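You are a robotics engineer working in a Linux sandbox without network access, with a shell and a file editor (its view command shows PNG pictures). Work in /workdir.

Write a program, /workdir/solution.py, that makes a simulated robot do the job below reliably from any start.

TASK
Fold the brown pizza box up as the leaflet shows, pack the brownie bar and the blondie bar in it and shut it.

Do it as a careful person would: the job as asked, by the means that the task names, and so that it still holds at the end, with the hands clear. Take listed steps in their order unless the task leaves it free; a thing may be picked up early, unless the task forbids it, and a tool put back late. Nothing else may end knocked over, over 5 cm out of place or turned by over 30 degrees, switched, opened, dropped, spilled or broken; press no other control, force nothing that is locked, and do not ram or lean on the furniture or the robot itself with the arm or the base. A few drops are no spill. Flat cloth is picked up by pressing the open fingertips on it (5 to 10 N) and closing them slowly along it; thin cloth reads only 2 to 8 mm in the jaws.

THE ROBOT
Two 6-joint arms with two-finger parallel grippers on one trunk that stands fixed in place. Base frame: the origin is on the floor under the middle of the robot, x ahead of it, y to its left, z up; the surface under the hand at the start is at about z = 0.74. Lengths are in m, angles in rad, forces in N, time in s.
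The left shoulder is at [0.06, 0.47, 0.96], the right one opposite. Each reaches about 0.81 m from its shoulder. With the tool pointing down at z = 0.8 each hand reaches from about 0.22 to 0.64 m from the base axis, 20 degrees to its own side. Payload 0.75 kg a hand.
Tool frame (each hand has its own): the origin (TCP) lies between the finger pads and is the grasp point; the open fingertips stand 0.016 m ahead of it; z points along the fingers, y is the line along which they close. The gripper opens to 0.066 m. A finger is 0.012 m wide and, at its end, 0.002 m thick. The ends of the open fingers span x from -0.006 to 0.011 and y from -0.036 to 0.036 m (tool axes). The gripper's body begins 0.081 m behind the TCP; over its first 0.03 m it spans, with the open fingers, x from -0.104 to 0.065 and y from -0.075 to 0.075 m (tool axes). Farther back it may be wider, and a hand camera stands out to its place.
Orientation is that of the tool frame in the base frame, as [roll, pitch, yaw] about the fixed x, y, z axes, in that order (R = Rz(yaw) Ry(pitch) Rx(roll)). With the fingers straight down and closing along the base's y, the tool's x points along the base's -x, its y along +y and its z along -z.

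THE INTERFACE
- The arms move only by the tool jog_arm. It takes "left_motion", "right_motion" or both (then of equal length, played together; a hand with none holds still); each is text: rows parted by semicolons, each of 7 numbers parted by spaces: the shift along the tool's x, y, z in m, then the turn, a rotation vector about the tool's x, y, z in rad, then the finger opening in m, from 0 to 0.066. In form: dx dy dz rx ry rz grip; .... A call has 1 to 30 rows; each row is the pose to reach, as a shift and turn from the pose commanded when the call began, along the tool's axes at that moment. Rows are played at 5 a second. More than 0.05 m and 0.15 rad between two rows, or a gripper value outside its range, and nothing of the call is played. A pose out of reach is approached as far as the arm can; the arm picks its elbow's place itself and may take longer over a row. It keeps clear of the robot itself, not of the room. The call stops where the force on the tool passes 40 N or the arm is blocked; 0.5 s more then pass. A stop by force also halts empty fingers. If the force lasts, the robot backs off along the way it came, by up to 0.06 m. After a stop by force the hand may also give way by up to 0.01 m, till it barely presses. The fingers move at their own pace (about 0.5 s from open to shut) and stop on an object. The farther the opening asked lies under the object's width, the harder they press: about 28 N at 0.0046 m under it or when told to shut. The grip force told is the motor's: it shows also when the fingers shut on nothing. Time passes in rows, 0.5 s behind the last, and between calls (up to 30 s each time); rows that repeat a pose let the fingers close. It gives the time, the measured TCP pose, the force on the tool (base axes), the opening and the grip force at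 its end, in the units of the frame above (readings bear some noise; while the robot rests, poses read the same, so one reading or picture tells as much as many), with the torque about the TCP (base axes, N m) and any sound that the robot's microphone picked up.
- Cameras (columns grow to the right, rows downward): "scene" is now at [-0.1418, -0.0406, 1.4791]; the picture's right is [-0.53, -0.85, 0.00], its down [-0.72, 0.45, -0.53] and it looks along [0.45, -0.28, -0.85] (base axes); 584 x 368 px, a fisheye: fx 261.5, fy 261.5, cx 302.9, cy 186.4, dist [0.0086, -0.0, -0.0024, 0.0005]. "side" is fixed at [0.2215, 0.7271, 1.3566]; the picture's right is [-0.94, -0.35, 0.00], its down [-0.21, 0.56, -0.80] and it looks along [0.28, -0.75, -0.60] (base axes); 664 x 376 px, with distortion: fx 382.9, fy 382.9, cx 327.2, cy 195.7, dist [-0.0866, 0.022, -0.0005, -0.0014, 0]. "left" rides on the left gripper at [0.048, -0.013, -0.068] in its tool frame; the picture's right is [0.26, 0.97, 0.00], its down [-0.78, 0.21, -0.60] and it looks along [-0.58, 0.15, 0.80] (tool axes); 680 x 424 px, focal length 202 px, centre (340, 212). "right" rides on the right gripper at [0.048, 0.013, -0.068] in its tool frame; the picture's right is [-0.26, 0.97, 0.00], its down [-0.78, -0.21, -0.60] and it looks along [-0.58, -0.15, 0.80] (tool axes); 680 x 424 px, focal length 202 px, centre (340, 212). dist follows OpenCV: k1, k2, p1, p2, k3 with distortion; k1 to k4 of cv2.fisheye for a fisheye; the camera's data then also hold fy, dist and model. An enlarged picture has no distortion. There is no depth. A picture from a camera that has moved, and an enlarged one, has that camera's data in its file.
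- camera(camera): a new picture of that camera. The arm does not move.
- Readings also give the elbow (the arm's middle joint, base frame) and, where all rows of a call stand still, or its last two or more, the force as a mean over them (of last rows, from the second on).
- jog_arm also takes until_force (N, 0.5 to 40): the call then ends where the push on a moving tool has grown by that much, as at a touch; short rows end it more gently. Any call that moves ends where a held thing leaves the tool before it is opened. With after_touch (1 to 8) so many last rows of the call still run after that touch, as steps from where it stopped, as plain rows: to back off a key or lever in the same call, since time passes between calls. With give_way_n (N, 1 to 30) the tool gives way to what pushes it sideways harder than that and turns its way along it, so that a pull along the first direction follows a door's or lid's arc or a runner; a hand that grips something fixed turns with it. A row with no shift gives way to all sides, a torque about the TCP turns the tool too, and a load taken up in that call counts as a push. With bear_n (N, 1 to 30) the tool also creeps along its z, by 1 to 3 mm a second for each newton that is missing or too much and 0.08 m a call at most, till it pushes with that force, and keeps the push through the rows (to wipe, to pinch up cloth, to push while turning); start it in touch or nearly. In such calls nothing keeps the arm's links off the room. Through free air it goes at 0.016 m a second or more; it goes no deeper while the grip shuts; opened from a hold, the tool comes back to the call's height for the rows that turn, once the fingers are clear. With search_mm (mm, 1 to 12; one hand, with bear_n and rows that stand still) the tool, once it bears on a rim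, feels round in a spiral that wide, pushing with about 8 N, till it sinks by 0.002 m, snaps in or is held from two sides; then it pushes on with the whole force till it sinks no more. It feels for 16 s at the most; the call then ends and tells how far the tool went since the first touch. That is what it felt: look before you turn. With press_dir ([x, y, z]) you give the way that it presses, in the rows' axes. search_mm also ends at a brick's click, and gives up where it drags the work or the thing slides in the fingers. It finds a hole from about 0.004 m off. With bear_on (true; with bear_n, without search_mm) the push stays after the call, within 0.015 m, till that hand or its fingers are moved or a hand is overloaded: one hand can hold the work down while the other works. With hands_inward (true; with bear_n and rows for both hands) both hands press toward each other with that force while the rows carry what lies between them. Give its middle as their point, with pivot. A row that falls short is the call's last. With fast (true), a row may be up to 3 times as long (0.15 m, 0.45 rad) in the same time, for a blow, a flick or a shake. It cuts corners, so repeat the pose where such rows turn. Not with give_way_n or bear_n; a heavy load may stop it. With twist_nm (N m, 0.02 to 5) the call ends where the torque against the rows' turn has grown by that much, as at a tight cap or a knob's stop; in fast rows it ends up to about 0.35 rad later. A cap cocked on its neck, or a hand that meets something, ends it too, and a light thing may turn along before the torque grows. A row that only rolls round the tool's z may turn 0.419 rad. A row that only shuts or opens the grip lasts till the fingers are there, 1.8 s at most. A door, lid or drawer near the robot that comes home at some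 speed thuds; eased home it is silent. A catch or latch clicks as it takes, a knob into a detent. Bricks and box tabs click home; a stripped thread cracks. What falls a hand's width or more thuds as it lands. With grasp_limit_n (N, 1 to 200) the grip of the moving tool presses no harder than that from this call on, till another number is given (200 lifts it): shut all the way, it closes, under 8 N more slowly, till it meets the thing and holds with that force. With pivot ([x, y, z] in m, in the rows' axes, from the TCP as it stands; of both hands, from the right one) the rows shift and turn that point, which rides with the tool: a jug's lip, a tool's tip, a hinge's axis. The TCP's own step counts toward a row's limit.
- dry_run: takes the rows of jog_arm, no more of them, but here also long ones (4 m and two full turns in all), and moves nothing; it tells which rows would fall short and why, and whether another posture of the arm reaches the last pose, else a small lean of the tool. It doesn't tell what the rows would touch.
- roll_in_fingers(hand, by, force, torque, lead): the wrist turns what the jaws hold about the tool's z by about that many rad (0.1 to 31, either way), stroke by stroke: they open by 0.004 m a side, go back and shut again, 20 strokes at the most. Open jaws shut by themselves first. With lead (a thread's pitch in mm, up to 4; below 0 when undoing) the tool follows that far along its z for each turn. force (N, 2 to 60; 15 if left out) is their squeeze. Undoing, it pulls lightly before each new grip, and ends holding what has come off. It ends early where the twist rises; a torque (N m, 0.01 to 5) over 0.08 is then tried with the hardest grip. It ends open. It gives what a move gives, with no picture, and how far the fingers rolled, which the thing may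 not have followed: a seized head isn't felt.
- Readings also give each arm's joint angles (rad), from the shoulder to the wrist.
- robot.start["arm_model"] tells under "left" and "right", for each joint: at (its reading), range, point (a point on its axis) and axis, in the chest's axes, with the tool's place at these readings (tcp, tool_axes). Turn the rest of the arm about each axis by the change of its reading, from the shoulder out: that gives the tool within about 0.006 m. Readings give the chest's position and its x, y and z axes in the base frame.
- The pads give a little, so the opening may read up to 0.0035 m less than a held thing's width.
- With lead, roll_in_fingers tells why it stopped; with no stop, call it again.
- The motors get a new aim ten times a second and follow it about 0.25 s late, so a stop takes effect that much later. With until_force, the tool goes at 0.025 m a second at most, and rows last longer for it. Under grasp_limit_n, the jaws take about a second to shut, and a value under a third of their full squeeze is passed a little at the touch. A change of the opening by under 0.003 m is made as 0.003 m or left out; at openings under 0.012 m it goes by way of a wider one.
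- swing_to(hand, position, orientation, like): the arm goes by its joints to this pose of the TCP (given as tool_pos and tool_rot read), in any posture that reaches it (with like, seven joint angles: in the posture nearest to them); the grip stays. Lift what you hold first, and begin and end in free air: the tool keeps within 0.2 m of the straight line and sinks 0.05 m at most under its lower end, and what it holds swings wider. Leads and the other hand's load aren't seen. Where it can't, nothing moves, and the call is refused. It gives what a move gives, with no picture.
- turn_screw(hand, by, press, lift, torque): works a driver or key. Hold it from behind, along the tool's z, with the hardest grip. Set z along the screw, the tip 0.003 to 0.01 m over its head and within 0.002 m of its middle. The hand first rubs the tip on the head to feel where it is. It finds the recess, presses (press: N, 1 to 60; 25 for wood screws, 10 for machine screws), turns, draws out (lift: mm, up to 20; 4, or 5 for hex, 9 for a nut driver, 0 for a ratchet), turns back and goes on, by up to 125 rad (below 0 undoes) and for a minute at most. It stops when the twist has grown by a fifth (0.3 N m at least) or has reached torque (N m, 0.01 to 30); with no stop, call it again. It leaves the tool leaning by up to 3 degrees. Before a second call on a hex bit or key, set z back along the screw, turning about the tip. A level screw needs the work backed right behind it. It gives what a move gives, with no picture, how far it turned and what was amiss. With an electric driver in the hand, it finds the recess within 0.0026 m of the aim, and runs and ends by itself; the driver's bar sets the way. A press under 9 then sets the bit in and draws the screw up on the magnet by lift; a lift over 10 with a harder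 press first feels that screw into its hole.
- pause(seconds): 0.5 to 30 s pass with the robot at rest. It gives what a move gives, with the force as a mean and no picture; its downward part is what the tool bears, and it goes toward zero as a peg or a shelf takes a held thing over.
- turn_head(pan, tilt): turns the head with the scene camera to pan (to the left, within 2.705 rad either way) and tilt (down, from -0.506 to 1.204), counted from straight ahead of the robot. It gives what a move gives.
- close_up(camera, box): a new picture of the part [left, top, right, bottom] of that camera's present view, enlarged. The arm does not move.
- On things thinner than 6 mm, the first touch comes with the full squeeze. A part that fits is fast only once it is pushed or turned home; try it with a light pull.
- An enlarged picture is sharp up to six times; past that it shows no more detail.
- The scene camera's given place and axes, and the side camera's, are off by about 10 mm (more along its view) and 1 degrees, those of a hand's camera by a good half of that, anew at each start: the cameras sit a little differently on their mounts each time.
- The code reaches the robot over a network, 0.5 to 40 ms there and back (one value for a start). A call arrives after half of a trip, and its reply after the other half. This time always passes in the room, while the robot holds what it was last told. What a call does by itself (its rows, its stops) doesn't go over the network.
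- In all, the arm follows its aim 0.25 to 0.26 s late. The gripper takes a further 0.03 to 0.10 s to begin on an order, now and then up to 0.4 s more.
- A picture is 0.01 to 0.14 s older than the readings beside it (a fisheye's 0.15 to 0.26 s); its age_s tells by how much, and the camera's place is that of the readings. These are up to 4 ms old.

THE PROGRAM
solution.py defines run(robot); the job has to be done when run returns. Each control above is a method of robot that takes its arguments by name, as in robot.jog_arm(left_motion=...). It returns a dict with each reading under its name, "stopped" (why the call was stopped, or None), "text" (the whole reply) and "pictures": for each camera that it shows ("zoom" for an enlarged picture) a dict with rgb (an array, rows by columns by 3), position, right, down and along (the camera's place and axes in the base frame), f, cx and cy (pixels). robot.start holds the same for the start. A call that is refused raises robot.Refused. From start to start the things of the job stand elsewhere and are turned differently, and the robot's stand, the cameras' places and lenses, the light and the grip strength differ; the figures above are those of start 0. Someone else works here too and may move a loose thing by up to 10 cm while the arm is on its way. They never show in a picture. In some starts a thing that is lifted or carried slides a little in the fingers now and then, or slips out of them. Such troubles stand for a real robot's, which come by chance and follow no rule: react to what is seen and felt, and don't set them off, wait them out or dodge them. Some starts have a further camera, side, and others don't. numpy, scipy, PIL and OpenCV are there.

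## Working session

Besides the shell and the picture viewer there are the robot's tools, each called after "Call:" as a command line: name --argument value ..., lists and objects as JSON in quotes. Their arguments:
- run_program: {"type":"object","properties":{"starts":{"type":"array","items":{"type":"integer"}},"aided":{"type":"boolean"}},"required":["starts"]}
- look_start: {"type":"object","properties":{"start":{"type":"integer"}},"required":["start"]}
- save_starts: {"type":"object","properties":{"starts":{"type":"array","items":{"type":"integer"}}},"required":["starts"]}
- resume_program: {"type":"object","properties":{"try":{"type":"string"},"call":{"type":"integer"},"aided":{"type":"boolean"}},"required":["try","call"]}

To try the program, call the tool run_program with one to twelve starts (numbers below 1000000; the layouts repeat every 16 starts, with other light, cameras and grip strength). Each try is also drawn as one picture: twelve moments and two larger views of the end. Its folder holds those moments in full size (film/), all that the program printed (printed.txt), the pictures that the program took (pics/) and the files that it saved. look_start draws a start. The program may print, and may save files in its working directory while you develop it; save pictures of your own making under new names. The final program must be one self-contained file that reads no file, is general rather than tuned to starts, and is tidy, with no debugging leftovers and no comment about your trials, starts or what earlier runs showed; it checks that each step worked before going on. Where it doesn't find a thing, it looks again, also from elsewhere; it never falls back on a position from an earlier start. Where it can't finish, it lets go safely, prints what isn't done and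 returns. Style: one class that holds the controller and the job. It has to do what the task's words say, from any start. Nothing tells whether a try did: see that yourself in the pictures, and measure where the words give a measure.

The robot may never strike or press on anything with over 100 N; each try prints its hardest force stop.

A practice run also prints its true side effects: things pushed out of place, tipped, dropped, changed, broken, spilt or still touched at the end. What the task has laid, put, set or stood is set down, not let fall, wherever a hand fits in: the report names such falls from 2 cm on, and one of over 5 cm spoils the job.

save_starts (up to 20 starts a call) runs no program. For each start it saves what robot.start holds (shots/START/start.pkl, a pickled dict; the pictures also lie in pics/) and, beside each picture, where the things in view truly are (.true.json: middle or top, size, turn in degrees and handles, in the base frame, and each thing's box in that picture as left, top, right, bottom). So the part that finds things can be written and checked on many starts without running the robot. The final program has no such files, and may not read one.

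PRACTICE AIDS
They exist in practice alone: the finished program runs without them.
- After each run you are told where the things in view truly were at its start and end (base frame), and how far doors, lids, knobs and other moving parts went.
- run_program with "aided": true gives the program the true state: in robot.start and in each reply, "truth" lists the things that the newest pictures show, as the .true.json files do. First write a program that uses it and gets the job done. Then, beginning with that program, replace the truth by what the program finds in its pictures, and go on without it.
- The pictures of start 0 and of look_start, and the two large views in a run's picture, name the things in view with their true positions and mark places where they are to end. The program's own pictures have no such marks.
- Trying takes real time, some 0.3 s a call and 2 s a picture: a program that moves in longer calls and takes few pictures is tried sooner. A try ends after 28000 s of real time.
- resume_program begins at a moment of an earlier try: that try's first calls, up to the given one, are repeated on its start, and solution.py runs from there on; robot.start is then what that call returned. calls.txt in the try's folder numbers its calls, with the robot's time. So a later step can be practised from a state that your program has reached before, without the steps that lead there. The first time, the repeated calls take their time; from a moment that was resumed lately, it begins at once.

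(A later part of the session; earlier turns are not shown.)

```bash
cd /workdir && sed -n 1,520p job.py
```

```text
"""Folds a flat pizza box, packs two bars into it and shuts it.

Lengths are in mm and fold angles in degrees. The box's frame has its origin under the middle of
the floor panel, u across the blank (away from the robot), v toward the lid and z up.
"""
import itertools
import re
from types import SimpleNamespace

import cv2
import numpy as np
from scipy.ndimage import gaussian_filter1d, map_coordinates
from scipy.optimize import least_squares
from scipy.spatial import cKDTree
from scipy.spatial.transform import Rotation

U, V, Z = np.eye(3)
NONE = np.zeros(3)
TABLE = 740.0

# The arms: joint ranges, and how the soft joints sag, stick and yield.
JOINT_LOW = np.array([-3.05, -1.81, 0.33, -3.05, -1.83, -3.05])
JOINT_HIGH = np.array([3.05, 1.22, 3.1, 3.05, 2.2, 3.05])
JOINT_SAG = np.array([0, 17, 11, 0, 2, 0]) * 1e-3
JOINT_STICK = np.array([6, 14, 8, 5, 5, 6]) * 1e-3
JOINT_STIFFNESS = np.array([75.0, 250, 240, 70, 90, 30])
FLANGE = np.array([[0.0, 0, 1], [0, 1, 0], [-1, 0, 0]])
OPEN = 66.0
TIP = np.array([1.5, 0, 16])
UPRIGHT = np.array([0, 0, 0, 0, 1.5, 0])
HAND = np.array([(x, y * side, z) for x, y, z in ((66, 28, -64), (66, 28, -100), (35, 75, -81), (-104, 22, -81)) for side in (-1, 1)])
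PLATE = (180, 833)

# The blank: panel -> (parent, outline). The outline's first and last corners lie on its hinge.
CARD = 1.8
PANELS = {
    'floor': (None, [(-91, -94.6), (91, -94.6), (91, 94.6), (-91, 94.6)]),
    'front': ('floor', [(-91, -94.6), (-91, -146.6), (91, -146.6), (91, -94.6)]),
    'top': ('front', [(-88.5, -146.6), (-88.5, -151.3), (88.5, -151.3), (88.5, -146.6)]),
    'inner': ('top', [(-88.5, -151.3), (-85.5, -202.3), (-67, -202.3), (-66, -204.5), (-33, -204.5),
                      (-32, -202.3), (32, -202.3), (33, -204.5), (66, -204.5), (67, -202.3),
                      (85.5, -202.3), (88.5, -151.3)]),
    'back': ('floor', [(91, 94.6), (91, 146.7), (-91, 146.7), (-91, 94.6)]),
    'lid': ('back', [(87.6, 146.7), (87.6, 329.3), (-87.6, 329.3), (-87.6, 146.7)]),
    'flap': ('lid', [(83.5, 329.3), (71.5, 374.3), (-71.5, 374.3), (-83.5, 329.3)]),
    'far side': ('floor', [(91, -92.1), (143, -92.1), (143, 92.1), (91, 92.1)]),
    'far front ear': ('far side', [(93, -92.1), (93, -152.5), (131.5, -152.5), (141.5, -133), (141.5, -92.1)]),
    'far back ear': ('far side', [(141.5, 92.1), (141.5, 130), (131.5, 149), (93, 149), (93, 92.1)]),
    'far wing': ('lid', [(87.6, 151.5), (96, 153), (106, 159.5), (114, 168), (122, 181), (132.5, 201),
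                         (132.5, 307.3), (87.6, 325)]),
}
PANELS.update({name.replace('far', 'near'): (parent.replace('far', 'near'), [(-u, v) for u, v in outline[::-1]])
               for name, (parent, outline) in PANELS.items() if 'far' in name})
NUMBERS = {name: number for number, name in enumerate(PANELS)}
SLOTS = [np.array([(31.5 * k, -89), (68.5 * k, -92.5)]) for k in (-1, 1)]
SIDES = {'near': -1, 'far': 1}

# Where both arms reach the walls, and the lid, best: x, y and turn.
WALL_WORK = np.array([402.0, 8, 4])
LID_WORK = np.array([415.0, -35, 10])
GAZES = ((0.05, 0.95), (-0.35, 0.95), (0.35, 0.95))
# The way of the finger that swings the lid over: its distance from the hinge, the back wall's and the lid's angle.
LID_SWING = ((168, 40, 10), (168, 50, 12), (165, 60, 16), (160, 70, 22), (100, 76, 24), (52, 83, 26), (54, 90, 30),
             (56, 91, 36), (60, 91, 45), (64, 91, 51), (68, 91, 57), (72, 90, 64))

# The way of the two fingertips that roll the inner wall over: v and z of the one on it and of the one behind the front wall.
ROLL = ((-195, 68, -225, 26), (-152, 80, -182, 38), (-128, 90, -158, 48), (-104, 94, -134, 52), (-82, 93, -114, 48),
        (-68, 87, -108, 44), (-58, 76, -108, 44), (-54, 64, -110, 43), (-54, 54, -112, 42), (-71, 52, -115, 42),
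        (-76, 40, -112, 38), (-82, 27, -106, 27), (-85, 17, -100, 17))
# How the front wall and the lid may have come to rest.
FRONT_STATES = [dict(zip(('front', 'top', 'inner'), angles)) for angles in (
    (90, 88, 92), (85, 35, 92), (50, 28, 70), (50, 6, 42), (45, 3, 22), (22, 3, 26), (0, 6, 34), (0, 3, 18), (0, 0, 0))]
LOCKED = {**FRONT_STATES[0], **{name: 89.5 for name in PANELS if re.search('front ear|side', name)}}
LID_STATES = [dict(zip(('back', 'lid'), angles)) for angles in (
    (88, 92), (88, 85), (88, 77), (85, 62), (70, 50), (45, 36), (45, 20), (30, 8), (10, 5), (0, 0))]

AJAR_STATES = [dict(zip(('back', 'lid', 'flap'), angles)) for angles in (
    (0, 0, 0), (0, 2, 12), (0, 5, 25), (0, 7, 40), (0, 15, 10), (15, 7, 3), (28, 7, 3), (42, 7, 3))]

BAR = np.array([121.0, 51, 20])
BARS = ('brownie', 'blondie')


class Setback(Exception):
    """A move was stopped, or a step did not work."""


def sin(degrees):
    return np.sin(np.radians(degrees))


def cos(degrees):
    return np.cos(np.radians(degrees))


def unit(vector):
    return vector / np.linalg.norm(vector, axis=-1, keepdims=True)


def dot(first, second):
    return np.sum(first * second, -1)


def spin(vector):
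    """The rotation matrix of a rotation vector."""
    return cv2.Rodrigues(np.asarray(vector, float))[0]


def turn(axis, degrees):
    return spin(axis * np.radians(degrees))


def spin_of(matrix):
    return Rotation.from_matrix(matrix).as_rotvec()


def tool_axes(fingers, closing):
    """The tool's axes with the fingers along one direction, closing as nearly as may be along another."""
    z = unit(np.asarray(fingers, float))
    y = unit(closing - z * (z @ closing))
    return np.column_stack([np.cross(y, z), y, z])


def forward(joints, sign):
    """The TCP, the tool's axes and the TCP's Jacobian (m per rad) of the arm on that side."""
    point, axes, hinges = np.array([60, 470.0 * sign, 960]), np.eye(3), []
    links = ((-sign * Z, NONE), (V, (60, 0, 300)), (V, (300, 0, 0)), (-sign * U, NONE), (V, NONE),
             (-sign * U, (199.7, 0, 0)))
    for angle, (axis, link) in zip(joints - [0, 0, np.pi / 2, 0, 0, 0], links):
        hinges.append((axes @ axis, point))
        axes = axes @ spin(axis * angle)
        point = point + axes @ link
    directions, places = np.array(hinges).transpose(1, 0, 2)
    return point, axes @ FLANGE, np.cross(directions, point - places).T / 1000


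def inverse(point, axes, sign, near):
    """The joint angles, nearest to the given ones, that put the tool there."""
    wrist = point - axes[:, 2] * 199.7 - [60, 470 * sign, 960]
    upper, kink = np.hypot(60, 300), np.arctan2(60, 300)
    reach = np.clip(np.linalg.norm(wrist), 50, upper + 299.99)
    waist = -sign * np.arctan2(wrist[1], wrist[0])
    shoulder = np.arccos(unit(wrist)[2]) - np.arccos((upper ** 2 + reach ** 2 - 9e4) / (2 * upper * reach)) - kink
    elbow = np.pi - np.arccos((upper ** 2 + 9e4 - reach ** 2) / (600 * upper)) + kink
    rest = (spin(-sign * waist * Z) @ spin((shoulder + elbow - np.pi / 2) * V)).T @ axes @ FLANGE.T
    postures = [np.array([waist, shoulder, elbow, -sign * np.arctan2(k * rest[1, 0], -k * rest[2, 0]),
                          k * np.arccos(np.clip(rest[0, 0], -1, 1)), -sign * np.arctan2(k * rest[0, 1], k * rest[0, 2])])
                for k in (1, -1)]
    return min(postures, key=lambda joints: abs(joints - near).sum())


def project(view, points):
    """Pixel places of points given in the base frame; NaN behind the camera."""
    x, y, z = np.moveaxis((points - view.place) @ view.axes, -1, 0)
    z = np.where(z > 5, z, np.nan)
    x, y = x / z, y / z
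    if view.fisheye is not None:
        radius = np.hypot(x, y) + 1e-9
        angle = np.arctan(radius)
        scale = angle * np.polyval([*view.fisheye[::-1], 1], angle ** 2) / radius
        x, y = x * scale, y * scale
    return np.stack([x, y], -1) * view.focal + view.centre


def moved(view, shift, rotation):
    """A view with its camera shifted and turned."""
    return SimpleNamespace(**{**vars(view), 'place': view.place + shift, 'axes': rotation @ view.axes})


def is_robot(red, blue):
    """Whether pixels are as dark or as grey as the robot."""
    return (red < 0.25) | (red < 0.55) & (red < 1.15 * blue)


def sample(image, pixels):
    """A picture's values at rows of pixel places; 0 outside it."""
    places = np.float32(np.clip(np.nan_to_num(pixels, nan=-9.0), -9, 9999) - 0.5).reshape(len(pixels), -1, 2)
    return cv2.remap(np.float32(image), places, None, cv2.INTER_LINEAR).reshape(pixels.shape[:-1] + image.shape[2:])


def hinge_of(name):
    """A point on a panel's hinge and the hinge's direction, in the flat blank."""
    first, last = (np.array([*PANELS[name][1][k], CARD / 2]) for k in (0, -1))
    return first, unit(first - last)


def carried_by(name):
    """The numbers of a panel and of all that hang on it."""
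    children = [child for child, (parent, _) in PANELS.items() if parent == name]
    return [NUMBERS[name], *itertools.chain(*map(carried_by, children))]


def panel_poses(box, angles):
    """The rotations and the shifts that carry the panels from the flat blank to the base frame."""
    poses = {'floor': (turn(Z, box[2]), np.array([box[0], box[1], TABLE]))}
    for name, (parent, _) in PANELS.items():
        if parent:
            point, direction = hinge_of(name)
            fold = turn(direction, angles.get(name, 0))
            axes, shift = poses[parent]
            poses[name] = axes @ fold, axes @ (point - fold @ point) + shift
    return [np.array(part) for part in zip(*poses.values())]


def edge_points(poses):
    """Where the points along the blank's edges are in the base frame."""
    axes, shifts = (part[EDGES.panel] for part in poses)
    return np.einsum('nij,nj->ni', axes, EDGES.place) + shifts


def sweep(name, low, high):
    """States in which a fold stands at angles all over a range."""
    return [{name: angle} for angle in np.linspace(low, high, 2 + int(high - low) // 16)]


def blank_map():
    """The number of the panel at each place of the flat blank, at half a mm a cell; 0 beside it."""
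    cells = np.zeros((1600, 800), np.uint8)
    for number, (_, outline) in enumerate(PANELS.values(), 1):
        cv2.fillPoly(cells, [np.int32((np.array(outline) + (200, 400)) * 32 - 8)], number, shift=4)
    return cells


def blank_edges():
    """Points along the blank's cuts and creases: panel number, place, direction and whether a crease."""
    rows = []
    for number, (name, (parent, outline)) in enumerate(PANELS.items()):
        hinges = [np.array([line[0], line[-1]]) for owner, line in PANELS.values() if owner == name] + SLOTS
        corners = np.array(outline, float)
        for k, (first, last) in enumerate(zip(corners, np.roll(corners, -1, 0))):
            count = int(np.linalg.norm(last - first) / 5)
            for part in (np.arange(count) + 1) / (count + 1):
                place = first + (last - first) * part
                if not any((place > hinge.min(0) - 3).all() and (place < hinge.max(0) + 3).all() for hinge in hinges):
                    rows.append((number, *place, CARD / 2, *unit(last - first), 0, parent and k == len(corners) - 1))
    rows = np.array(rows, float)
    return SimpleNamespace(panel=rows[:, 0].astype(int), place=rows[:, 1:4], along=rows[:, 4:7], crease=rows[:, 7] > 0)


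BLANK, EDGES = blank_map(), blank_edges()
PARENTS = np.array([NUMBERS[parent or name] for name, (parent, _) in PANELS.items()])


def blank_panel(places):
    """The panel's number (from 1) at places of the flat blank."""
    cells = np.clip(np.nan_to_num((places[..., :2] + (200, 400)) * 2), 0, (799, 1599)).astype(int)
    return BLANK[cells[..., 1], cells[..., 0]]


def first_panel(poses, eye, points):
    """Which panel the rays from the eye through points meet first (-1: none), and how far behind them."""
    rays, lengths = unit(points - eye), np.linalg.norm(points - eye, axis=-1)
    panel, depth = np.full(len(points), -1), np.full(len(points), np.inf)
    for number, (axes, shift) in enumerate(zip(*poses)):
        start, ways = (eye - shift) @ axes, rays @ axes
        far = (CARD / 2 - start[2]) / np.where(abs(ways[:, 2]) > 1e-6, ways[:, 2], 1e-6)
        hit = (far > 0) & (far < depth) & (blank_panel(start + ways * far[:, None]) == number + 1)
        panel[hit], depth[hit] = number, far[hit]
    return panel, depth - lengths


def peaks(scores, offsets, floor):
    """For each row of scores, where its best lies and whether that is a clear inner peak."""
    best = scores.argmax(1)
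    return offsets[best], (scores.max(1) > floor) & (best > 0) & (best < len(offsets) - 1)


def across(pixels, ahead, seen):
    """The distances of seen places from the lines through pixels and the pixels ahead of them."""
    way, gap = unit(ahead - pixels), seen - pixels
    return np.nan_to_num(gap[:, 0] * way[:, 1] - gap[:, 1] * way[:, 0])


class PizzaBoxPacker:
    """Drives both arms through the whole job."""

    def __init__(self, robot):
        self.robot = robot
        self.reading = robot.start
        self.box = WALL_WORK
        self.angles = {name: 0.0 for name in PANELS if name != 'floor'}
        self.locked = False
        self.clicks = 0
        self.packed = {}
        self.tints = {'left': [], 'right': [], 'scene': []}
        self.scene_error = NONE, np.eye(3)
        self.overview = None
        self.left, self.right = self.arms = [self.new_arm('left', 1), self.new_arm('right', -1)]

    # ------------------------------------------------------------------ arms

    def new_arm(self, name, sign):
        arm = SimpleNamespace(name=name, sign=sign, offsets=np.zeros(6), mount=np.zeros(6), grip=OPEN)
        self.restart(arm)
        return arm

    def restart(self, arm):
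        """Drops an arm's queued rows and plans on from where it stands."""
        arm.aim, arm.rows, arm.force, arm.way = self.joints(arm), [], NONE, np.zeros(6)
        arm.sent = arm.aim - JOINT_SAG

    def other(self, arm):
        return self.left if arm is self.right else self.right

    def call(self, control, **arguments):
        reply = getattr(self.robot, control)(**arguments)
        if 'left_tool_pos' in reply:
            self.reading = reply
        self.clicks += reply['text'].count('click')
        return reply

    def joints(self, arm):
        """The joint angles as read, refined by the finer reading of the tool's pose."""
        axes = Rotation.from_euler('xyz', self.reading[arm.name + '_tool_rot']).as_matrix()
        coarse = np.delete(self.reading[arm.name + '_joint angles'], 2)
        return inverse(1000 * np.array(self.reading[arm.name + '_tool_pos']), axes, arm.sign, coarse)

    def opening(self, arm):
        return 1000 * self.reading[arm.name + '_grip_width']

    def box_frame(self, box=None):
        x, y, yaw = self.box if box is None else box
        return np.array([x, y, TABLE]), turn(Z, yaw)

    def pose(self, arm, tip=NONE, joints=None):
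        """Where a point of the tool is, and the tool's axes, in the box's frame."""
        point, axes, _ = forward((self.joints(arm) if joints is None else joints) + arm.offsets, arm.sign)
        origin, frame = self.box_frame()
        return (point + axes @ tip - origin) @ frame, frame.T @ axes

    def solve(self, arm, point, axes, near=None):
        """The joint angles for a pose of the TCP. At the end of its reach the tool leans a little."""
        def misses(joints):
            place, turned, _ = forward(joints + arm.offsets, arm.sign)
            return np.append(place - point + (turned - axes) @ TIP, 30 * spin_of(axes.T @ turned))

        origin, frame = self.box_frame()
        point, axes = origin + frame @ point, frame @ axes
        joints = inverse(point, axes, arm.sign, (arm.aim if near is None else near) + arm.offsets) - arm.offsets
        if (joints < JOINT_LOW).any() or (joints > JOINT_HIGH).any():
            joints = least_squares(misses, np.clip(joints, JOINT_LOW + 0.01, JOINT_HIGH - 0.01),
                                   bounds=(JOINT_LOW, JOINT_HIGH), ftol=1e-4).x
            self.note_lean(arm, misses(joints))
            if np.linalg.norm(misses(joints)) > 9:
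                raise Setback('a pose is out of reach')
        return joints

    def queue(self, arm, joints, grip, force):
        """Adds a row whose command makes up for the joints' sag and friction and adds a push."""
        arm.way = np.clip(arm.way + (joints - arm.aim) / 0.002, -1, 1)
        arm.aim, arm.grip, arm.force = joints, grip, force
        torque = forward(joints, arm.sign)[2].T @ self.box_frame()[1] @ force
        last = arm.rows[-1][0] if arm.rows else arm.sent
        command = joints - JOINT_SAG + JOINT_STICK * arm.way + torque / JOINT_STIFFNESS
        (start, start_axes, _), (end, end_axes, _) = forward(last, arm.sign), forward(command, arm.sign)
        rows = 1 + int(max(np.linalg.norm(end - start) / 44, np.linalg.norm(spin_of(start_axes.T @ end_axes)) / 0.146))
        arm.rows += [(row, grip) for row in np.linspace(last, command, rows + 1)[1:]]

    def line(self, arm, point=None, axes=None, tip=TIP, grip=None, force=NONE, step=20.0, rows=1):
        """Queues a straight move of a point of the tool; what is left out stays as it is."""
        start, start_axes = self.pose(arm, tip, arm.aim)
        start_grip, start_force = arm.grip, arm.force
        shift = NONE if point is None else point - start
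        twist = NONE if axes is None else spin_of(start_axes.T @ axes)
        widen = 0 if grip is None else grip - start_grip
        rows = int(np.ceil(max(rows, np.linalg.norm(shift) / step, np.linalg.norm(twist) / 0.12,
                               np.linalg.norm(force - start_force) / 4)))
        for part in np.arange(1, rows + 1) / rows:
            now = start_axes @ spin(twist * part)
            self.queue(arm, self.solve(arm, start + shift * part - now @ tip, now), start_grip + widen * part,
                       start_force + (force - start_force) * part)

    def swing(self, arm, point, axes, tip=TIP, grip=None):
        """Queues a move by the joints through free air."""
        start = arm.aim
        goal = self.solve(arm, point - axes @ tip, axes, near=UPRIGHT)
        places = [forward(start + (goal - start) * part, arm.sign) for part in np.linspace(0, 1, 6)]
        effort = max(max(np.linalg.norm(b[0] - a[0]) / 28, np.linalg.norm(spin_of(a[1].T @ b[1])) / 0.115)
                     for a, b in zip(places, places[1:]))
        rows = int(5 * effort) + 1
        for part in np.arange(1, rows + 1) / rows:
            self.queue(arm, start + (goal - start) * part, arm.grip if grip is None else grip, NONE)

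    def motion(self, arm, count):
        """So many of an arm's queued rows as text for jog_arm."""
        start, start_axes, _ = forward(arm.sent, arm.sign)
        texts = []
        for joints, grip in (arm.rows + arm.rows[-1:] * count)[:count]:
            point, axes, _ = forward(joints, arm.sign)
            row = (*(point - start) @ start_axes / 1000, *spin_of(start_axes.T @ axes), np.clip(grip, 0, OPEN) / 1000)
            texts.append(' '.join(f'{value:.6f}' for value in row))
        return '; '.join(texts)

    def play(self, **options):
        """Plays the queued rows of both arms together. They go on where the jaws merely lost something."""
        while moving := [arm for arm in self.arms if arm.rows]:
            count = min(30, max(len(arm.rows) for arm in moving))
            motions = {arm.name + '_motion': self.motion(arm, count) for arm in moving}
            stop = self.call('jog_arm', **motions, **options)['stopped']
            if not stop:
                for arm in moving:
                    arm.sent, arm.rows = arm.rows[:count][-1][0], arm.rows[count:]
            elif 'held thing' in stop and (row := re.search(r'row (\d+)', stop)):
                for arm in self.arms:
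                    rows = arm.rows[int(row[1]) - 1:] or arm.rows[-1:] or [(arm.sent, arm.grip)]
                    arm.sent = self.joints(arm) - JOINT_SAG
                    arm.rows = [((arm.sent + rows[0][0]) / 2, rows[0][1]), *rows]
            else:
                for arm in self.arms:
                    self.restart(arm)
                raise Setback(stop)

    def settle(self, *arms, tries=2):
        """Plays the rows, which end in free air, and corrects what the arms fell short by."""
        goals = [arm.aim for arm in arms]
        pending = list(zip(arms, goals))
        for _ in range(tries):
            for arm, goal in pending:
                self.queue(arm, goal, arm.grip, NONE)
            self.play()
            for arm, _ in pending:
                reached = self.joints(arm)
                arm.sent, arm.aim = arm.sent + reached - arm.aim, reached
            pending = [(arm, goal) for arm, goal in pending
                       if np.linalg.norm(self.pose(arm, TIP)[0] - self.pose(arm, TIP, goal)[0]) > 1.5]
            if not pending:
                break

    def facing(self, arm, fingers, closing):
        """Tool axes with the jaws along that line and the camera on the shoulder's side."""
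        axes = tool_axes(fingers, closing)
        return axes if axes[:, 0] @ self.homeward(arm) > 0 else axes @ turn(Z, 180)

    def homeward(self, arm):
        """The level direction from the box to an arm's shoulder, in the box's frame."""
        origin, frame = self.box_frame()
        return unit((np.array([60, 470 * arm.sign, TABLE]) - origin) @ frame)

    def within_reach(self, arm, point, axes):
        """A place for the fingertips, drawn toward the shoulder as far as it takes to keep the elbow bent."""
        origin, frame = self.box_frame()
        for step in range(0, 200, 5):
            place = point + step * self.homeward(arm)
            if inverse(origin + frame @ (place - axes @ TIP), frame @ axes, arm.sign, UPRIGHT)[2] > 0.48:
                break
        return place

    def rise(self, arm, height):
        point, axes = self.pose(arm, TIP, arm.aim)
        for level in np.linspace(point[2], height, 1 + max(0, int(np.ceil((height - point[2]) / 40))))[1:]:
            above = np.array([*point[:2], level])
            self.line(arm, self.within_reach(arm, above, axes) if level > 70 else above)

    def skyline(self, first, last):
        """How high the box stands near the way between two points."""
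        points = edge_points(panel_poses(NONE, self.angles))
        gaps = np.linalg.norm(points[:, None, :2] - np.linspace(first, last, 12)[:, :2], axis=2).min(1)
        return np.max(points[gaps < 70, 2], initial=TABLE) - TABLE

    def travel(self, arm, point, axes, tip=TIP, grip=None, height=90):
        """Queues a move up, over the box and down to a pose."""
        if height >= 90:
            height = max(height, self.skyline(self.pose(arm, TIP, arm.aim)[0], point) + 35)
        self.rise(arm, height)
        above = point + Z * max(0, height - point[2]) + axes @ (TIP - tip)
        self.swing(arm, self.within_reach(arm, above, axes), axes, grip=grip)
        self.line(arm, point, axes, tip)

    def park(self, *arms):
        origin, frame = self.box_frame()
        for arm in arms:
            point = (np.array([320, 330 * arm.sign, TABLE + 260]) - origin) @ frame
            self.travel(arm, point, frame.T @ tool_axes(-Z, V), grip=OPEN, height=130)
        self.play()

    def stand_by(self, arm):
        """Takes a hand up and back toward its shoulder, out of the other's way."""
        self.travel(arm, np.array([20, 200 * arm.sign, 140.0]), self.facing(arm, -Z - 0.15 * self.homeward(arm), U))
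        self.play()

    def limit_grip(self, arm, newtons):
        self.play()
        self.line(arm)
        self.play(grasp_limit_n=newtons)

    def withdraw(self):
        """Lets go of whatever the hands touch, setting a held bar down first, and parks them."""
        arms = sorted(self.arms, key=lambda arm: -arm.force[2])
        for arm in arms:
            arm.rows, arm.aim, arm.force = [], self.joints(arm), NONE
            arm.grip = 0 if self.holds_bar(arm) else self.opening(arm)
        for arm in arms:
            self.line(arm, rows=2)
            point, axes = self.pose(arm, TIP)
            if self.holds_bar(arm):
                point[2] = 10
                self.line(arm, point, step=6)
            if point[2] < 200:
                self.line(arm, grip=min(self.opening(arm) + 25, OPEN), rows=4)
                self.line(arm, self.within_reach(arm, point - 55 * axes[:, 2], axes), step=12)
            self.limit_grip(arm, 200)
        self.park(*self.arms)

    # ---------------------------------------------------------------- seeing

    def camera_pose(self, arm, joints, offsets, mount):
        """A hand camera's place and its axes (right, down, along) in the base frame."""
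        point, axes, _ = forward(joints + offsets, arm.sign)
        place, camera = self.camera_mount(arm, mount)
        return point + axes @ place, axes @ camera

    def camera_mount(self, arm, mount):
        axes = tool_axes((-0.5767, 0.153 * arm.sign, 0.8025), np.array([0.2562 * arm.sign, 0.9666, 0]))
        return (np.array([47.5, -12.6 * arm.sign, -68]) + mount[:3],
                spin(mount[3:]) @ np.column_stack([axes[:, 1], -axes[:, 0], axes[:, 2]]))

    def view(self, picture, camera, slack):
        """A picture in shares of the table's white, with its camera's data and how far those may be off
        (mm, degrees). The colour of that white is the usual one of all the camera's pictures."""
        rgb = picture['rgb'] + np.float32(4)
```

```bash
cd /workdir && sed -n 520,1010p job.py
```

```text
        rgb = picture['rgb'] + np.float32(4)
        white = np.median(rgb[rgb[..., 2] >= np.percentile(rgb[..., 2], 88)], 0)
        self.tints[camera].append(white / white[0])
        return SimpleNamespace(
            rgb=rgb / np.float32(white[0] * np.median(self.tints[camera], 0)), exposure=white[0], slack=slack,
            place=1000 * np.array(picture['position']),
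            axes=np.column_stack([picture['right'], picture['down'], picture['along']]),
            focal=np.array([picture['f'], picture.get('fy', picture['f'])]),
            centre=np.array([picture['cx'], picture['cy']]),
            fisheye=picture['dist'] if picture.get('model') == 'fisheye' else None)

    def hand_view(self, arm):
        view = self.view(self.call('camera', camera=arm.name)['pictures'][arm.name], arm.name, (2, 0.4))
        view.joints = self.joints(arm)
        view.place, view.axes = self.camera_pose(arm, view.joints, arm.offsets, arm.mount)
        return view

    def scene_view(self, picture):
        return moved(self.view(picture, 'scene', (3, 0.15)), *self.scene_error)

    def box_view(self):
        """The scene camera's enlarged view of the box and of all the room that its blank takes."""
        pixels = project(self.overview, np.vstack([edge_points(panel_poses(self.box, state)) for state in (self.angles, {})]))
        size = self.overview.rgb.shape[1::-1]
        corners = np.clip([pixels.min(0) - 10, pixels.max(0) + 10], 0, size).astype(int)
        return self.scene_view(self.call('close_up', camera='scene', box=corners.ravel().tolist())['pictures']['zoom'])

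    def match_edges(self, view, poses, reach):
        """Finds the box's visible edges in a view, each within so many steps of where it should be.

        A step is a pixel, or 0.9 mm if that is more. An edge shows as a change of colour against the
        table, as a dark groove where it is a flat crease, as a light line where it is cut and faces up,
        and otherwise as a change of shade.
        """
        axes, shifts = poses
        points, own = edge_points(poses), axes[EDGES.panel]
        along, normal = np.einsum('nij,nj->ni', own, EDGES.along), own[:, :, 2]
        outward, rays = np.cross(along, normal), unit(points - view.place)
        step = np.maximum(np.linalg.norm(points - view.place, axis=1) / view.focal[0], 0.9)[:, None]
        sideways = unit(np.cross(rays, along))
        sideways *= np.sign(dot(sideways, outward) + 1e-9)[:, None]
        (inner, inner_gap), (outer, outer_gap) = (first_panel(poses, view.place, points + k * sideways * (2.5 * step + 1))
                                                  for k in (-1, 1))
        faces = axes[:, :, 2] * np.sign(dot(view.place - shifts, axes[:, :, 2]))[:, None]
        level = (outer >= 0) & (dot(faces[outer], faces[EDGES.panel]) > cos(10)) & (abs(outer_gap) < 12)
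        joined = EDGES.crease & (outer == PARENTS[EDGES.panel])
        topmost = ~EDGES.crease & (outward[:, 2] > 0.6) & (dot(outward, rays) < -0.6) & (outer_gap > -2)
        topmost &= (inner == EDGES.panel) | (inner_gap > 0) & ((inner >= 0) | (outer < 0))
        usable = topmost | (inner == EDGES.panel) & (joined | (outer_gap > -2) & ~level)
        usable &= np.linalg.norm(np.cross(rays, along), axis=1) > 0.3
        topmost &= outer >= 0
        points = points + CARD / 2 * np.where(joined[:, None], unit(faces[EDGES.panel] + faces[outer] + 1e-9),
                                              normal * (np.sign(dot(sideways, normal)) * ~topmost)[:, None])

        offsets = np.arange(-reach - 4, reach + 4.1, 0.5)
        middle, beside, ahead = (project(view, points + shift)[:, None, None] for shift in (0, sideways * step, along))
        pixels = middle + (beside - middle) * offsets[:, None, None] + (ahead - middle) * np.linspace(-2, 2, 5)[:, None]
        red, _, blue = np.moveaxis(sample(view.rgb, pixels) + 1e-3, -1, 0)
        lit = gaussian_filter1d(1.0 * is_robot(red, blue).any(2), 2, axis=1) < 0.02
        light, brown = np.log(red).mean(2), np.log(red / blue).mean(2)

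        def slope(profile, width):
            return gaussian_filter1d(profile, width, axis=1, order=1, mode='nearest')

        scores = np.select([kind[:, None] for kind in (outer < 0, topmost, level)],
                           [-16 * slope(brown, 2), -50 * slope(slope(light, 1.5), 1.5), 250 * slope(slope(light, 3), 3)],
                           30 * abs(slope(light, 2))) * lit
        usable &= lit[:, len(offsets) // 2]
        found, clear = peaks(scores[:, 8:-8] * np.exp(-0.5 * (offsets[8:-8] / reach) ** 2), offsets[8:-8], 0.3)
        clear &= usable
        return SimpleNamespace(panel=EDGES.panel[clear], points=points[clear], ways=(sideways / step)[clear],
                               misses=found[clear], expected=usable.sum())

    def cover(self, view, poses):
        """How much more of what is brown than of the bare table the box would cover in a view."""
        red, _, blue = np.moveaxis(view.rgb[4::8, 4::8], -1, 0)
        evidence = np.clip((np.log(red / blue) - 0.27) * 7, -1, 1) * ~is_robot(red, blue)
        rows, columns = np.nonzero(evidence)
        rays = np.column_stack([(np.column_stack([columns, rows]) * 8 + 4.5 - view.centre) / view.focal, np.ones(len(rows))])
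        return evidence[rows, columns][first_panel(poses, view.place, view.place + rays @ view.axes.T)[0] >= 0].sum()

    def fit(self, views, box, angles, slack, folds, reaches):
        """Fits the box, the cameras and some folds to views. Slack and folds tell how far they may be off."""
        def state():
            shifts, turns = change[3 + len(folds):].reshape(-1, 2, 3).transpose(1, 0, 2)
            return ([moved(view, shift, spin(np.radians(turned))) for view, shift, turned in zip(views, shifts, turns)],
                    box + change[:3], {**angles, **{name: angles[name] + more for name, more in zip(folds, change[3:])}})

        def slopes(edges, number):
            def turning(centre, axis):
                return np.radians(dot(np.cross(axis, edges.points - centre), edges.ways))

            columns = [*edges.ways.T[:2], turning(poses[1][0], Z)]
            for name in folds:
                (point, direction), (axes, shift) = hinge_of(name), (part[NUMBERS[name]] for part in poses)
                columns.append(turning(axes @ point + shift, axes @ direction) * np.isin(edges.panel, carried_by(name)))
            camera = np.zeros((len(views), 6, len(edges.panel)))
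            camera[number] = *edges.ways.T, *(turning(cameras[number].place, axis) for axis in np.eye(3))
            return np.vstack([columns, *-camera]).T

        spread = np.array([slack, slack, slack / 3, *folds.values(), *np.repeat([view.slack for view in views], 3)])
        change = np.zeros(len(spread))
        for reach in reaches:
            cameras, *shape = state()
            poses = panel_poses(*shape)
            found = [self.match_edges(camera, poses, reach) for camera in cameras]
            effects = np.vstack([slopes(edges, number) for number, edges in enumerate(found)]) * spread
            misses = np.concatenate([edges.misses for edges in found])
            for scale in (reach / 2, reach / 4):
                weights = 0.25 / (scale ** 2 + misses ** 2)
                step = np.linalg.solve(effects.T * weights @ effects + np.eye(len(spread)),
                                       effects.T @ (weights * misses) - change / (spread + 1e-9))
                change, misses = change + step * spread, misses - effects @ step
        cameras, *shape = state()
        good, expected = np.sum(abs(misses) < 1.2), sum(edges.expected for edges in found)
        cover = sum(self.cover(camera, panel_poses(*shape)) for camera in cameras)
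        return SimpleNamespace(views=cameras, box=shape[0], angles=shape[1], share=good / max(expected, 100),
                               good=good, expected=expected, cover=cover,  # dev
                               score=good - 0.45 * expected + 0.5 * cover)

    def from_above(self, view, height, centre, span, cell):
        """A level square of a view, rows along y and columns along x: its places, and how light, how
        yellow and how red they are against the bare table."""
        places = np.dstack(np.meshgrid(*[np.arange(-span, span + 0.1, cell)] * 2)) + centre[:2]
        pixels = project(view, np.dstack([places, np.full(places.shape[:2], TABLE + height)]))
        red, green, blue = np.moveaxis(sample(view.rgb, pixels) + 1e-3, -1, 0)
        return SimpleNamespace(places=places, cell=cell, light=red, yellow=np.log(green / blue), red=np.log(red / green))

    def best_cover(self, top, evidence, shape, radius, yaws):
        """Where a shape covers the most evidence: how much, what share of its area that is, and its place and turn."""
        cells = int(radius / top.cell)
        grid = np.dstack(np.meshgrid(*[np.arange(-cells, cells + 1) * top.cell] * 2))
        padded = cv2.copyMakeBorder(np.float32(evidence), *[cells] * 4, cv2.BORDER_CONSTANT)
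        found = []
        for yaw in yaws:
            weights = np.float32(shape(grid @ turn(Z, yaw)[:2, :2]))
            _, score, _, (column, row) = cv2.minMaxLoc(cv2.matchTemplate(padded, weights, cv2.TM_CCORR))
            found.append((score, score / weights[weights > 0].sum(), *top.places[row, column], yaw))
        score, share, *place = max(found)
        return SimpleNamespace(score=score, share=share, place=np.array(place))

    def find_box(self, view, turns, state):
        """Where the box, in that state and turned by no more than that, best covers what is brown in a view."""
        top = self.from_above(view, 0, WALL_WORK, 500, 4)
        evidence = np.clip((top.yellow + top.red - 0.25) * 6, -1, 1) * (top.light > 0.38)
        origin, frame = self.box_frame()
        points = origin + (top.places - WALL_WORK[:2]).reshape(-1, 2) @ frame[:, :2].T
        shown = first_panel(panel_poses(self.box, {**self.angles, **state}), view.place, points)[0] >= 0
        return self.best_cover(top, evidence, lambda places: sample(shown.reshape(evidence.shape), places / 4 + 125.5),
                               400, self.box[2] + np.arange(-turns, turns + 1, 2))

    def find_bar(self, view, name, centre, span, cell):
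        """The place and turn of a bar near a centre in a view, or None."""
        def shape(places):
            beyond = (abs(places) - BAR[:2] / 2).max(-1)
            return np.clip(0.5 - beyond / cell, 0, 1) * 2 - (beyond < 14)

        top = self.from_above(view, BAR[2], centre, span, cell)
        if name == 'brownie':
            evidence = (top.light > 0.12) & (top.light < 0.55) & (top.red > 0.22) & (top.red > top.yellow)
        else:
            evidence = (top.light > 0.5) & (top.yellow > 0.42) & (top.yellow > 1.3 * top.red)
        found = self.best_cover(top, evidence, shape, 85, np.arange(-90, 90, cell))
        self.note(f'{name} {found.share:.2f} {found.place}')
        return found.place if found.share > 0.5 else None

    def finger_outline(self):
        """Points on the open fingertips' outline in the tool's frame, their directions and their side."""
        rows = []
        for side in (-1, 1):
            near, far = np.array([6.17, OPEN / 2, 16]), np.array([-3.26, OPEN / 2, 16])
            outer, back = np.array([0.206, 0.435, -1]), np.array([-0.377, 0.11, -1])
            for first, last, count in ((near + 2.9 * V + 28 * outer, near + 2.9 * V + 1.5 * outer, 14),
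                                       (near - 1.4 * U, far + 1.4 * U, 8), (far + 1.5 * back, far + 40 * back, 14)):
                rows += [(*place * (1, side, 1), *unit(last - first) * (1, side, 1), side)
                         for place in np.linspace(first, last, count)]
        rows = np.array(rows)
        return rows[:, :3], rows[:, 3:6], rows[:, 6:]

    def find_fingers(self, arm, views):
        """Finds the fingertips in a hand's pictures; returns their miss as a function of the camera's mount."""
        places, along, side = self.finger_outline()
        bright = np.minimum(np.max([view.rgb[..., 0] * view.exposure for view in views], 0), 164)

        def outline(mount, shifts=NONE):
            place, axes = self.camera_mount(arm, mount)
            view = SimpleNamespace(**{**vars(views[0]), 'place': place, 'axes': axes})
            pixels, ahead = project(view, places - shifts), project(view, places + along - shifts)
            return pixels, ahead, unit(ahead - pixels)[..., ::-1] * (-1, 1) * side

        shifts = np.stack(np.meshgrid(*[np.arange(-18, 19, 1.5)] * 3), -1).reshape(-1, 1, 3)
        pixels, _, normals = outline(np.zeros(6), shifts)
        contrast = sample(bright, pixels + 3 * normals) - sample(bright, pixels - 3 * normals)
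        mount = np.append(shifts[contrast.sum(1).argmax(), 0], NONE)
        for reach in (5, 3, 2):
            pixels, _, normals = outline(mount)
            offsets = np.arange(-reach - 3, reach + 3.1, 0.25)
            profile = sample(bright, pixels[:, None] + normals[:, None] * offsets[:, None])
            found, clear = peaks(gaussian_filter1d(profile, 3, axis=1, order=1)[:, 12:-12], offsets[12:-12], 3)
            seen = pixels + normals * found[:, None]

            def misses(mount):
                return across(*outline(mount)[:2], seen)[clear]

            mount = least_squares(lambda mount: np.append(misses(mount), mount[3:] * 50), mount, loss='soft_l1',
                                  f_scale=0.4, x_scale='jac').x
        if np.sum(abs(misses(mount)) < 1) < 40:
            raise Setback(f'the {arm.name} camera does not show its fingertips')
        arm.mount = mount
        return misses

    def adjust(self, sights, fingers):
        """Fits the joints' offsets, the cameras' mounts and the box's place to where the cameras saw themselves."""
        def misses(values):
            origin, frame = self.box_frame(values[24:])
            rows = []
            for arm, (offsets, mount) in zip(self.arms, values[:24].reshape(2, 2, 6)):
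                rows += [offsets / 0.035, mount / np.repeat((5, 0.01), 3), fingers[arm.name](mount)]
                for joints, seen_place, seen_axes in sights[arm.name].values():
                    place, axes = self.camera_pose(arm, joints, offsets, mount)
                    rows += [(place + 100 * axes[:, 2] - origin - frame @ (seen_place + 100 * seen_axes[:, 2])) / 0.7,
                             spin_of(axes.T @ frame @ seen_axes) / 0.003]
            return np.concatenate(rows)

        start = np.concatenate([part for arm in self.arms for part in (arm.offsets, arm.mount)] + [self.box])
        result = least_squares(misses, start, loss='soft_l1', f_scale=1.5, x_scale='jac', max_nfev=12)
        for arm, (offsets, mount) in zip(self.arms, result.x[:24].reshape(2, 2, 6)):
            arm.offsets, arm.mount = offsets, mount
        self.box = result.x[24:]
        return result.cost / sum(map(len, sights.values()))

    def scene_views(self):
        """Pictures of the table, with the hands out of the way and the head turned another way each time."""
        self.park(*self.arms)
        for pan, tilt in GAZES:
            self.call('turn_head', pan=pan, tilt=tilt)
            self.call('pause', seconds=0.6)
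            self.overview = self.scene_view(self.call('camera', camera='scene')['pictures']['scene'])
            yield self.overview

    def survey(self, turns, states=({},)):
        """Finds the box roughly, in whichever of the states it is."""
        for view in self.scene_views():
            found = max((self.find_box(view, turns, state) for state in states), key=lambda found: found.score)
            self.note(f'box {found.share:.2f} {found.place}')
            if found.share > 0.3:
                self.box = found.place
                return
        raise Setback('the box is nowhere to be seen')

    def tour(self, arm):
        """Pictures of the table from several postures of an arm."""
        origin, frame = self.box_frame()
        centre, home, views = (np.array([390, 20, TABLE]) - origin) @ frame, self.homeward(arm), []
        for back, aside, height, lean, roll in ((40, 0, 190, 0, 0), (90, 50, 130, 15, 40), (30, -60, 120, 15, -40),
                                                (120, -30, 110, 30, -20), (20, 40, 100, 25, 10), (130, 0, 120, -5, 0)):
            axes = self.facing(arm, -Z * cos(lean) - home * sin(lean), np.cross(Z, home)) @ turn(Z, roll)
            self.swing(arm, centre + back * home + aside * np.cross(Z, home) + height * Z, axes, grip=OPEN)
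            self.settle(arm, tries=1)
            views.append(self.hand_view(arm))
        self.park(arm)
        return views

    def sight(self, view, tilts):
        """A view of the flat blank with its camera put where it truly stood; None if that is unclear."""
        for tilt in tilts:
            fit = self.fit([moved(view, NONE, spin(np.radians(tilt)))], self.box, self.angles, 0, {}, (30, 20, 12, 6, 3, 2))
            if fit.share > 0.68:
                self.note(f'{fit.good} of {fit.expected} {tilt}')
                return fit.views[0]
        return None

    def calibrate(self):
        """Looks at the flat blank from several postures to learn where the hands and the cameras truly are."""
        views = {arm.name: self.tour(arm) for arm in self.arms}
        fingers = {arm.name: self.find_fingers(arm, views[arm.name]) for arm in self.arms}
        sights, misfit = {name: {} for name in views}, np.inf
        tilts = sorted(itertools.product((0, -6, 6), repeat=3), key=np.linalg.norm)
        for again, arm in itertools.product((False, True), self.arms):
            seen = sights[arm.name]
            for number, view in enumerate(views[arm.name]):
                view.slack, (view.place, view.axes) = (25, 4), self.camera_pose(arm, view.joints, arm.offsets, arm.mount)
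                if number not in seen and (true := self.sight(view, tilts[:1 if again else 7 if seen else 27])):
                    origin, frame = self.box_frame()
                    seen[number] = view.joints, (true.place - origin) @ frame, frame.T @ true.axes
                    misfit = self.adjust(sights, fingers)
        self.note(f'adjusted {misfit:.1f} {[len(seen) for seen in sights.values()]}')
        self.scene_error = NONE, np.eye(3)
        view = self.box_view()
        view.slack = 15, 1.5
        true = self.sight(view, np.divide(tilts, 4))
        if min(map(len, sights.values())) < 3 or misfit > 20 or not true:
            raise Setback('the views of the blank do not agree')
        self.scene_error = true.place - view.place, true.axes @ view.axes.T

    def interpret(self, views, choices, slack):
        """The best fit of the box to views. Each choice is a list of states that some folds may be in."""
        def best_of(states, box, angles, reaches):
            return max((self.fit(views, box, {**angles, **state}, slack, folds, reaches) for state in states),
                       key=lambda fit: fit.score)

        folds = {name: 3 for name, angle in self.angles.items() if angle and not (self.locked and name in LOCKED)}
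        folds.update({name: 8 for states in choices for state in states for name in state})
        best = best_of(choices[0] if choices else [{}], self.box, self.angles, (3 * slack, 1.5 * slack, 4, 2))
        for states in choices:
            best = best_of([{}, *states], best.box, best.angles, (8, 4, 2))
        return best

    def update(self, views, choices, slack):
        """Takes the box's place and folds from views of the hands' cameras and one of the scene camera."""
        views = [*views, self.box_view()]
        fit = self.interpret(views, choices, slack)
        self.note_fit(views, fit, choices, slack)
        if fit.share < 0.5:
            raise Setback('the box is not where it was')
        self.box, self.angles = fit.box, fit.angles
        return fit.views

    def locate(self, arm, *choices):
        """Finds the box and its folds from where a hand is, and its place as that hand has to reckon with it."""
        view = self.hand_view(arm)
        true = self.update([view], choices, 5)[0]
        error = true.place - view.place + 100 * (true.axes - view.axes)[:, 2]
        self.box = self.box - (*error[:2], 0)

    def hover(self, arm, point, axes, tip=TIP, grip=None, choices=()):
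        """Goes to a place near the work and finds the box anew from there."""
        self.travel(arm, point, axes, tip, grip)
        self.settle(arm, tries=1)
        self.locate(arm, *choices)

    def look(self, *choices):
        """Finds the box and its folds from high above, with each hand in turn. The hands end parked."""
        views = []
        self.park(*self.arms)
        for arm in self.arms:
            home = self.homeward(arm)
            self.travel(arm, 70 * home + 175 * Z, self.facing(arm, 0.1 * home - Z, np.cross(Z, home)))
            self.settle(arm, tries=1)
            views.append(self.hand_view(arm))
            self.park(arm)
        self.update(views, choices, 10)

    def find_anew(self, *choices):
        """Finds the box again, wherever it now is."""
        self.survey(30, choices[0])
        self.look(*choices)

    def on_panel(self, name, spot, angles=None):
        """Where a spot of the flat blank now is in the box's frame, and how its panel is turned."""
        axes, shift = (part[NUMBERS[name]] for part in panel_poses(NONE, {**self.angles, **(angles or {})}))
        return axes @ (*spot, CARD / 2) + shift - TABLE * Z, axes

    # --------------------------------------------------------------- folding

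    def hold(self, arm, u, v, lean, force=25, closing=U):
        """Presses the floor of the box on the table with shut fingers."""
        if arm.force.any() and np.linalg.norm(self.pose(arm, TIP)[0] - (u, v, 0)) < 20:
            return
        axes = self.facing(arm, -np.array([*lean, 1]), closing)
        self.travel(arm, np.array([u, v, 15.0]), axes, grip=0, height=15 if arm.force.any() else 90)
        self.settle(arm, tries=1)
        self.line(arm, np.array([u, v, 4.0]), step=6)
        self.line(arm, force=-force * Z)
        self.play()
        self.note(f"hold {force} {np.round(self.reading[arm.name + '_force'])}", arm)

    def carry(self, arms, goal, pull):
        """Moves the hands that hold the box along with it to a goal, and makes up for what they lag behind."""
        start, holds = self.box, [(self.pose(arm, TIP)[0], *self.pose(arm, TIP, arm.aim), arm.force) for arm in arms]
        steps = int(max(np.linalg.norm(goal[:2] - start[:2]) / 6, abs(goal[2] - start[2]) / 1.5)) + 1
        for part in np.arange(1, steps + 1) / steps:
            self.box = start + (goal - start) * part
            for arm, (_, point, axes, press) in zip(arms, holds):
                way = unit(point - self.pose(arm, TIP, arm.aim)[0])
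                self.queue(arm, self.solve(arm, point - axes @ TIP, axes), 0, press + pull * way)
        for _ in range(2):
            self.play()
            for arm, (touch, *_) in zip(arms, holds):
                lag = np.clip(touch - self.pose(arm, TIP)[0], -15, 15) * (1, 1, 0)
                self.note(f'lag {lag}')
                self.line(arm, self.pose(arm, TIP, arm.aim)[0] + lag, force=arm.force, step=6)
        self.play()
        for arm in arms:
            arm.aim = self.joints(arm)

    def drag(self, goal, leeway=20):
        """Slides the box to a goal if it is far off: by its front wall once that is locked, else under two fingertips."""
        for attempt in range(3):
            if np.linalg.norm((goal - self.box) * (1, 1, 2.5)) < (14 if attempt else leeway):
                return
            if self.locked:
                self.clamp(0, 1)
                self.carry([self.right], goal, 0)
                self.unclamp()
            else:
                for arm, v in zip(self.arms, (85, -130) if max(self.angles.values()) < 12 else (200, -25)):
                    for u, lean in itertools.product((0, 25, 50, 75), np.outer((0.3, 0.45, 0.12), self.homeward(arm))):
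                        if self.comfortable(arm, np.array([u, v, 0]), self.facing(arm, -Z - lean, U)):
                            break
                    self.hold(arm, u, v, lean[:2], force=14)
                    arm.aim = self.joints(arm)
                    self.line(arm, force=-9 * Z)
                self.play()
                self.carry(self.arms, goal, 3.5)
                for arm in self.arms:
                    self.let_go(arm)
                self.play()
            self.look()

    def let_go(self, arm, height=90):
        self.line(arm, rows=2)
        self.rise(arm, height)

    def hook(self, arm, inward, lean):
        """Tool axes and fingertip corner for catching an edge with the inside of the outer finger."""
        along = np.cross(Z, inward)
        along = along * np.sign(along @ self.homeward(arm))
        skew = unit(inward - 0.25 * along)
        fingers = unit(-Z * cos(lean) - np.cross(np.cross(skew, along), skew) * sin(lean) + 0.11 * skew)
        axes = self.facing(arm, fingers, unit(skew + 0.11 * Z))
        return axes, np.array([6.2 if axes[2, 0] < 0 else -3.3, -np.sign(axes[:, 1] @ inward) * OPEN / 2, 16])

    def catch(self, arm, edge, inward, corner, push):
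        """Slides a fingertip over the table against a flat panel's edge and presses on it, so that friction
        can lift the panel. Returns where the fingertip then is."""
        holder = self.other(arm)
        self.line(arm, edge - 8 * inward + 8 * Z, tip=corner, step=12)
        self.line(arm, edge - 8 * inward - 4 * Z, tip=corner, step=4)
        self.play()
        arm.aim = self.joints(arm)
        level = self.pose(arm, corner)[0][2] * Z
        self.note(f'level {level[2]:.1f}')
        self.line(arm, edge + 3 * inward + level, tip=corner, force=4 * inward - 2 * Z, step=2.5)
        self.play()
        self.note('caught', arm, corner, edge)
        arm.aim = self.joints(arm)
        self.line(arm, force=push * inward - 2 * Z, rows=4)
        self.line(holder, force=holder.force[2] * Z - 0.5 * push * inward, rows=4)
        return self.pose(arm, corner)[0]

    def pry(self, arm, states, edge, inward, radius, lean):
        """Gets a flat panel off the table. Friction carries it up and leaves it ajar; a second, lighter
        stroke then has its edge on the face of the finger."""
        axes, corner = self.hook(arm, inward, lean)
        holder, pressing = self.other(arm), self.other(arm).force
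        for attempt in range(7):
            spot, push = edge + np.cross(Z, inward) * 5 * (attempt % 3), 14.0 + min(attempt, 3)
            outside = spot - 8 * inward
            self.travel(arm, outside + 55 * Z, axes, corner, OPEN, height=55 if attempt else 90)
            self.settle(arm, tries=1)
            self.locate(arm, states)
            if sum(self.angles[name] for name in states[0]) > 15:
                return
            start = self.catch(arm, spot, inward, corner, push)
            for rise in (1, 2, 3.5, 5.5, 8, 11, 14, 17, 20, 23):
                angle = np.degrees(np.arcsin(rise / radius))
                goal = start + radius * (1 - cos(angle)) * inward + rise * Z
                self.line(arm, goal, tip=corner, force=push * (cos(angle) * inward - sin(angle) * Z) + min(3, rise / 8) * Z)
            self.play()
            self.note('lift', arm, corner, goal)
            self.line(holder, force=pressing - 2 * inward, rows=3)
            self.line(arm, goal + 2 * Z, tip=corner, rows=3)
            self.line(arm, outside + goal[2] * Z, tip=corner)
            self.line(arm, outside, tip=corner, step=8)
            self.line(arm, edge + 2 * inward, tip=corner, step=5)
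            for angle in np.arange(8, 69, 6):
                goal = edge + (radius * (1 - cos(angle)) + 2) * inward + max(0, radius * sin(angle) - 9) * Z
                self.line(arm, goal, tip=corner, force=np.interp(angle, (25, 70), (7, 2)) * inward, step=6)
            self.play()
            self.note('scoop', arm, corner, goal)
            self.line(holder, force=pressing)
            self.line(arm, outside + goal[2] * Z, tip=corner)
        raise Setback('a panel would not come off the table')

    def bend(self, name, goal, peak, stroke):
        """Bends a crease to a peak, farther if need be, until it springs back to about its goal."""
        for attempt in itertools.count():
            if self.angles[name] > goal - 5:
                return
            if attempt == 3:
                raise Setback(f'the {name} does not stay up')
            stroke(name, peak)
            if self.angles[name] > 0.75 * goal:
                peak += min(goal - self.angles[name], 8)

    def pry_side(self, name):
        sign = SIDES[name.split()[0]]
        arm, v = self.left if sign > 0 else self.right, 57 - 7 * sign
        self.stand_by(arm)
        self.hold(self.other(arm), -70 * sign, v, (-0.05 - 0.27 * sign, 0.08 - 0.55 * sign), force=27)
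```

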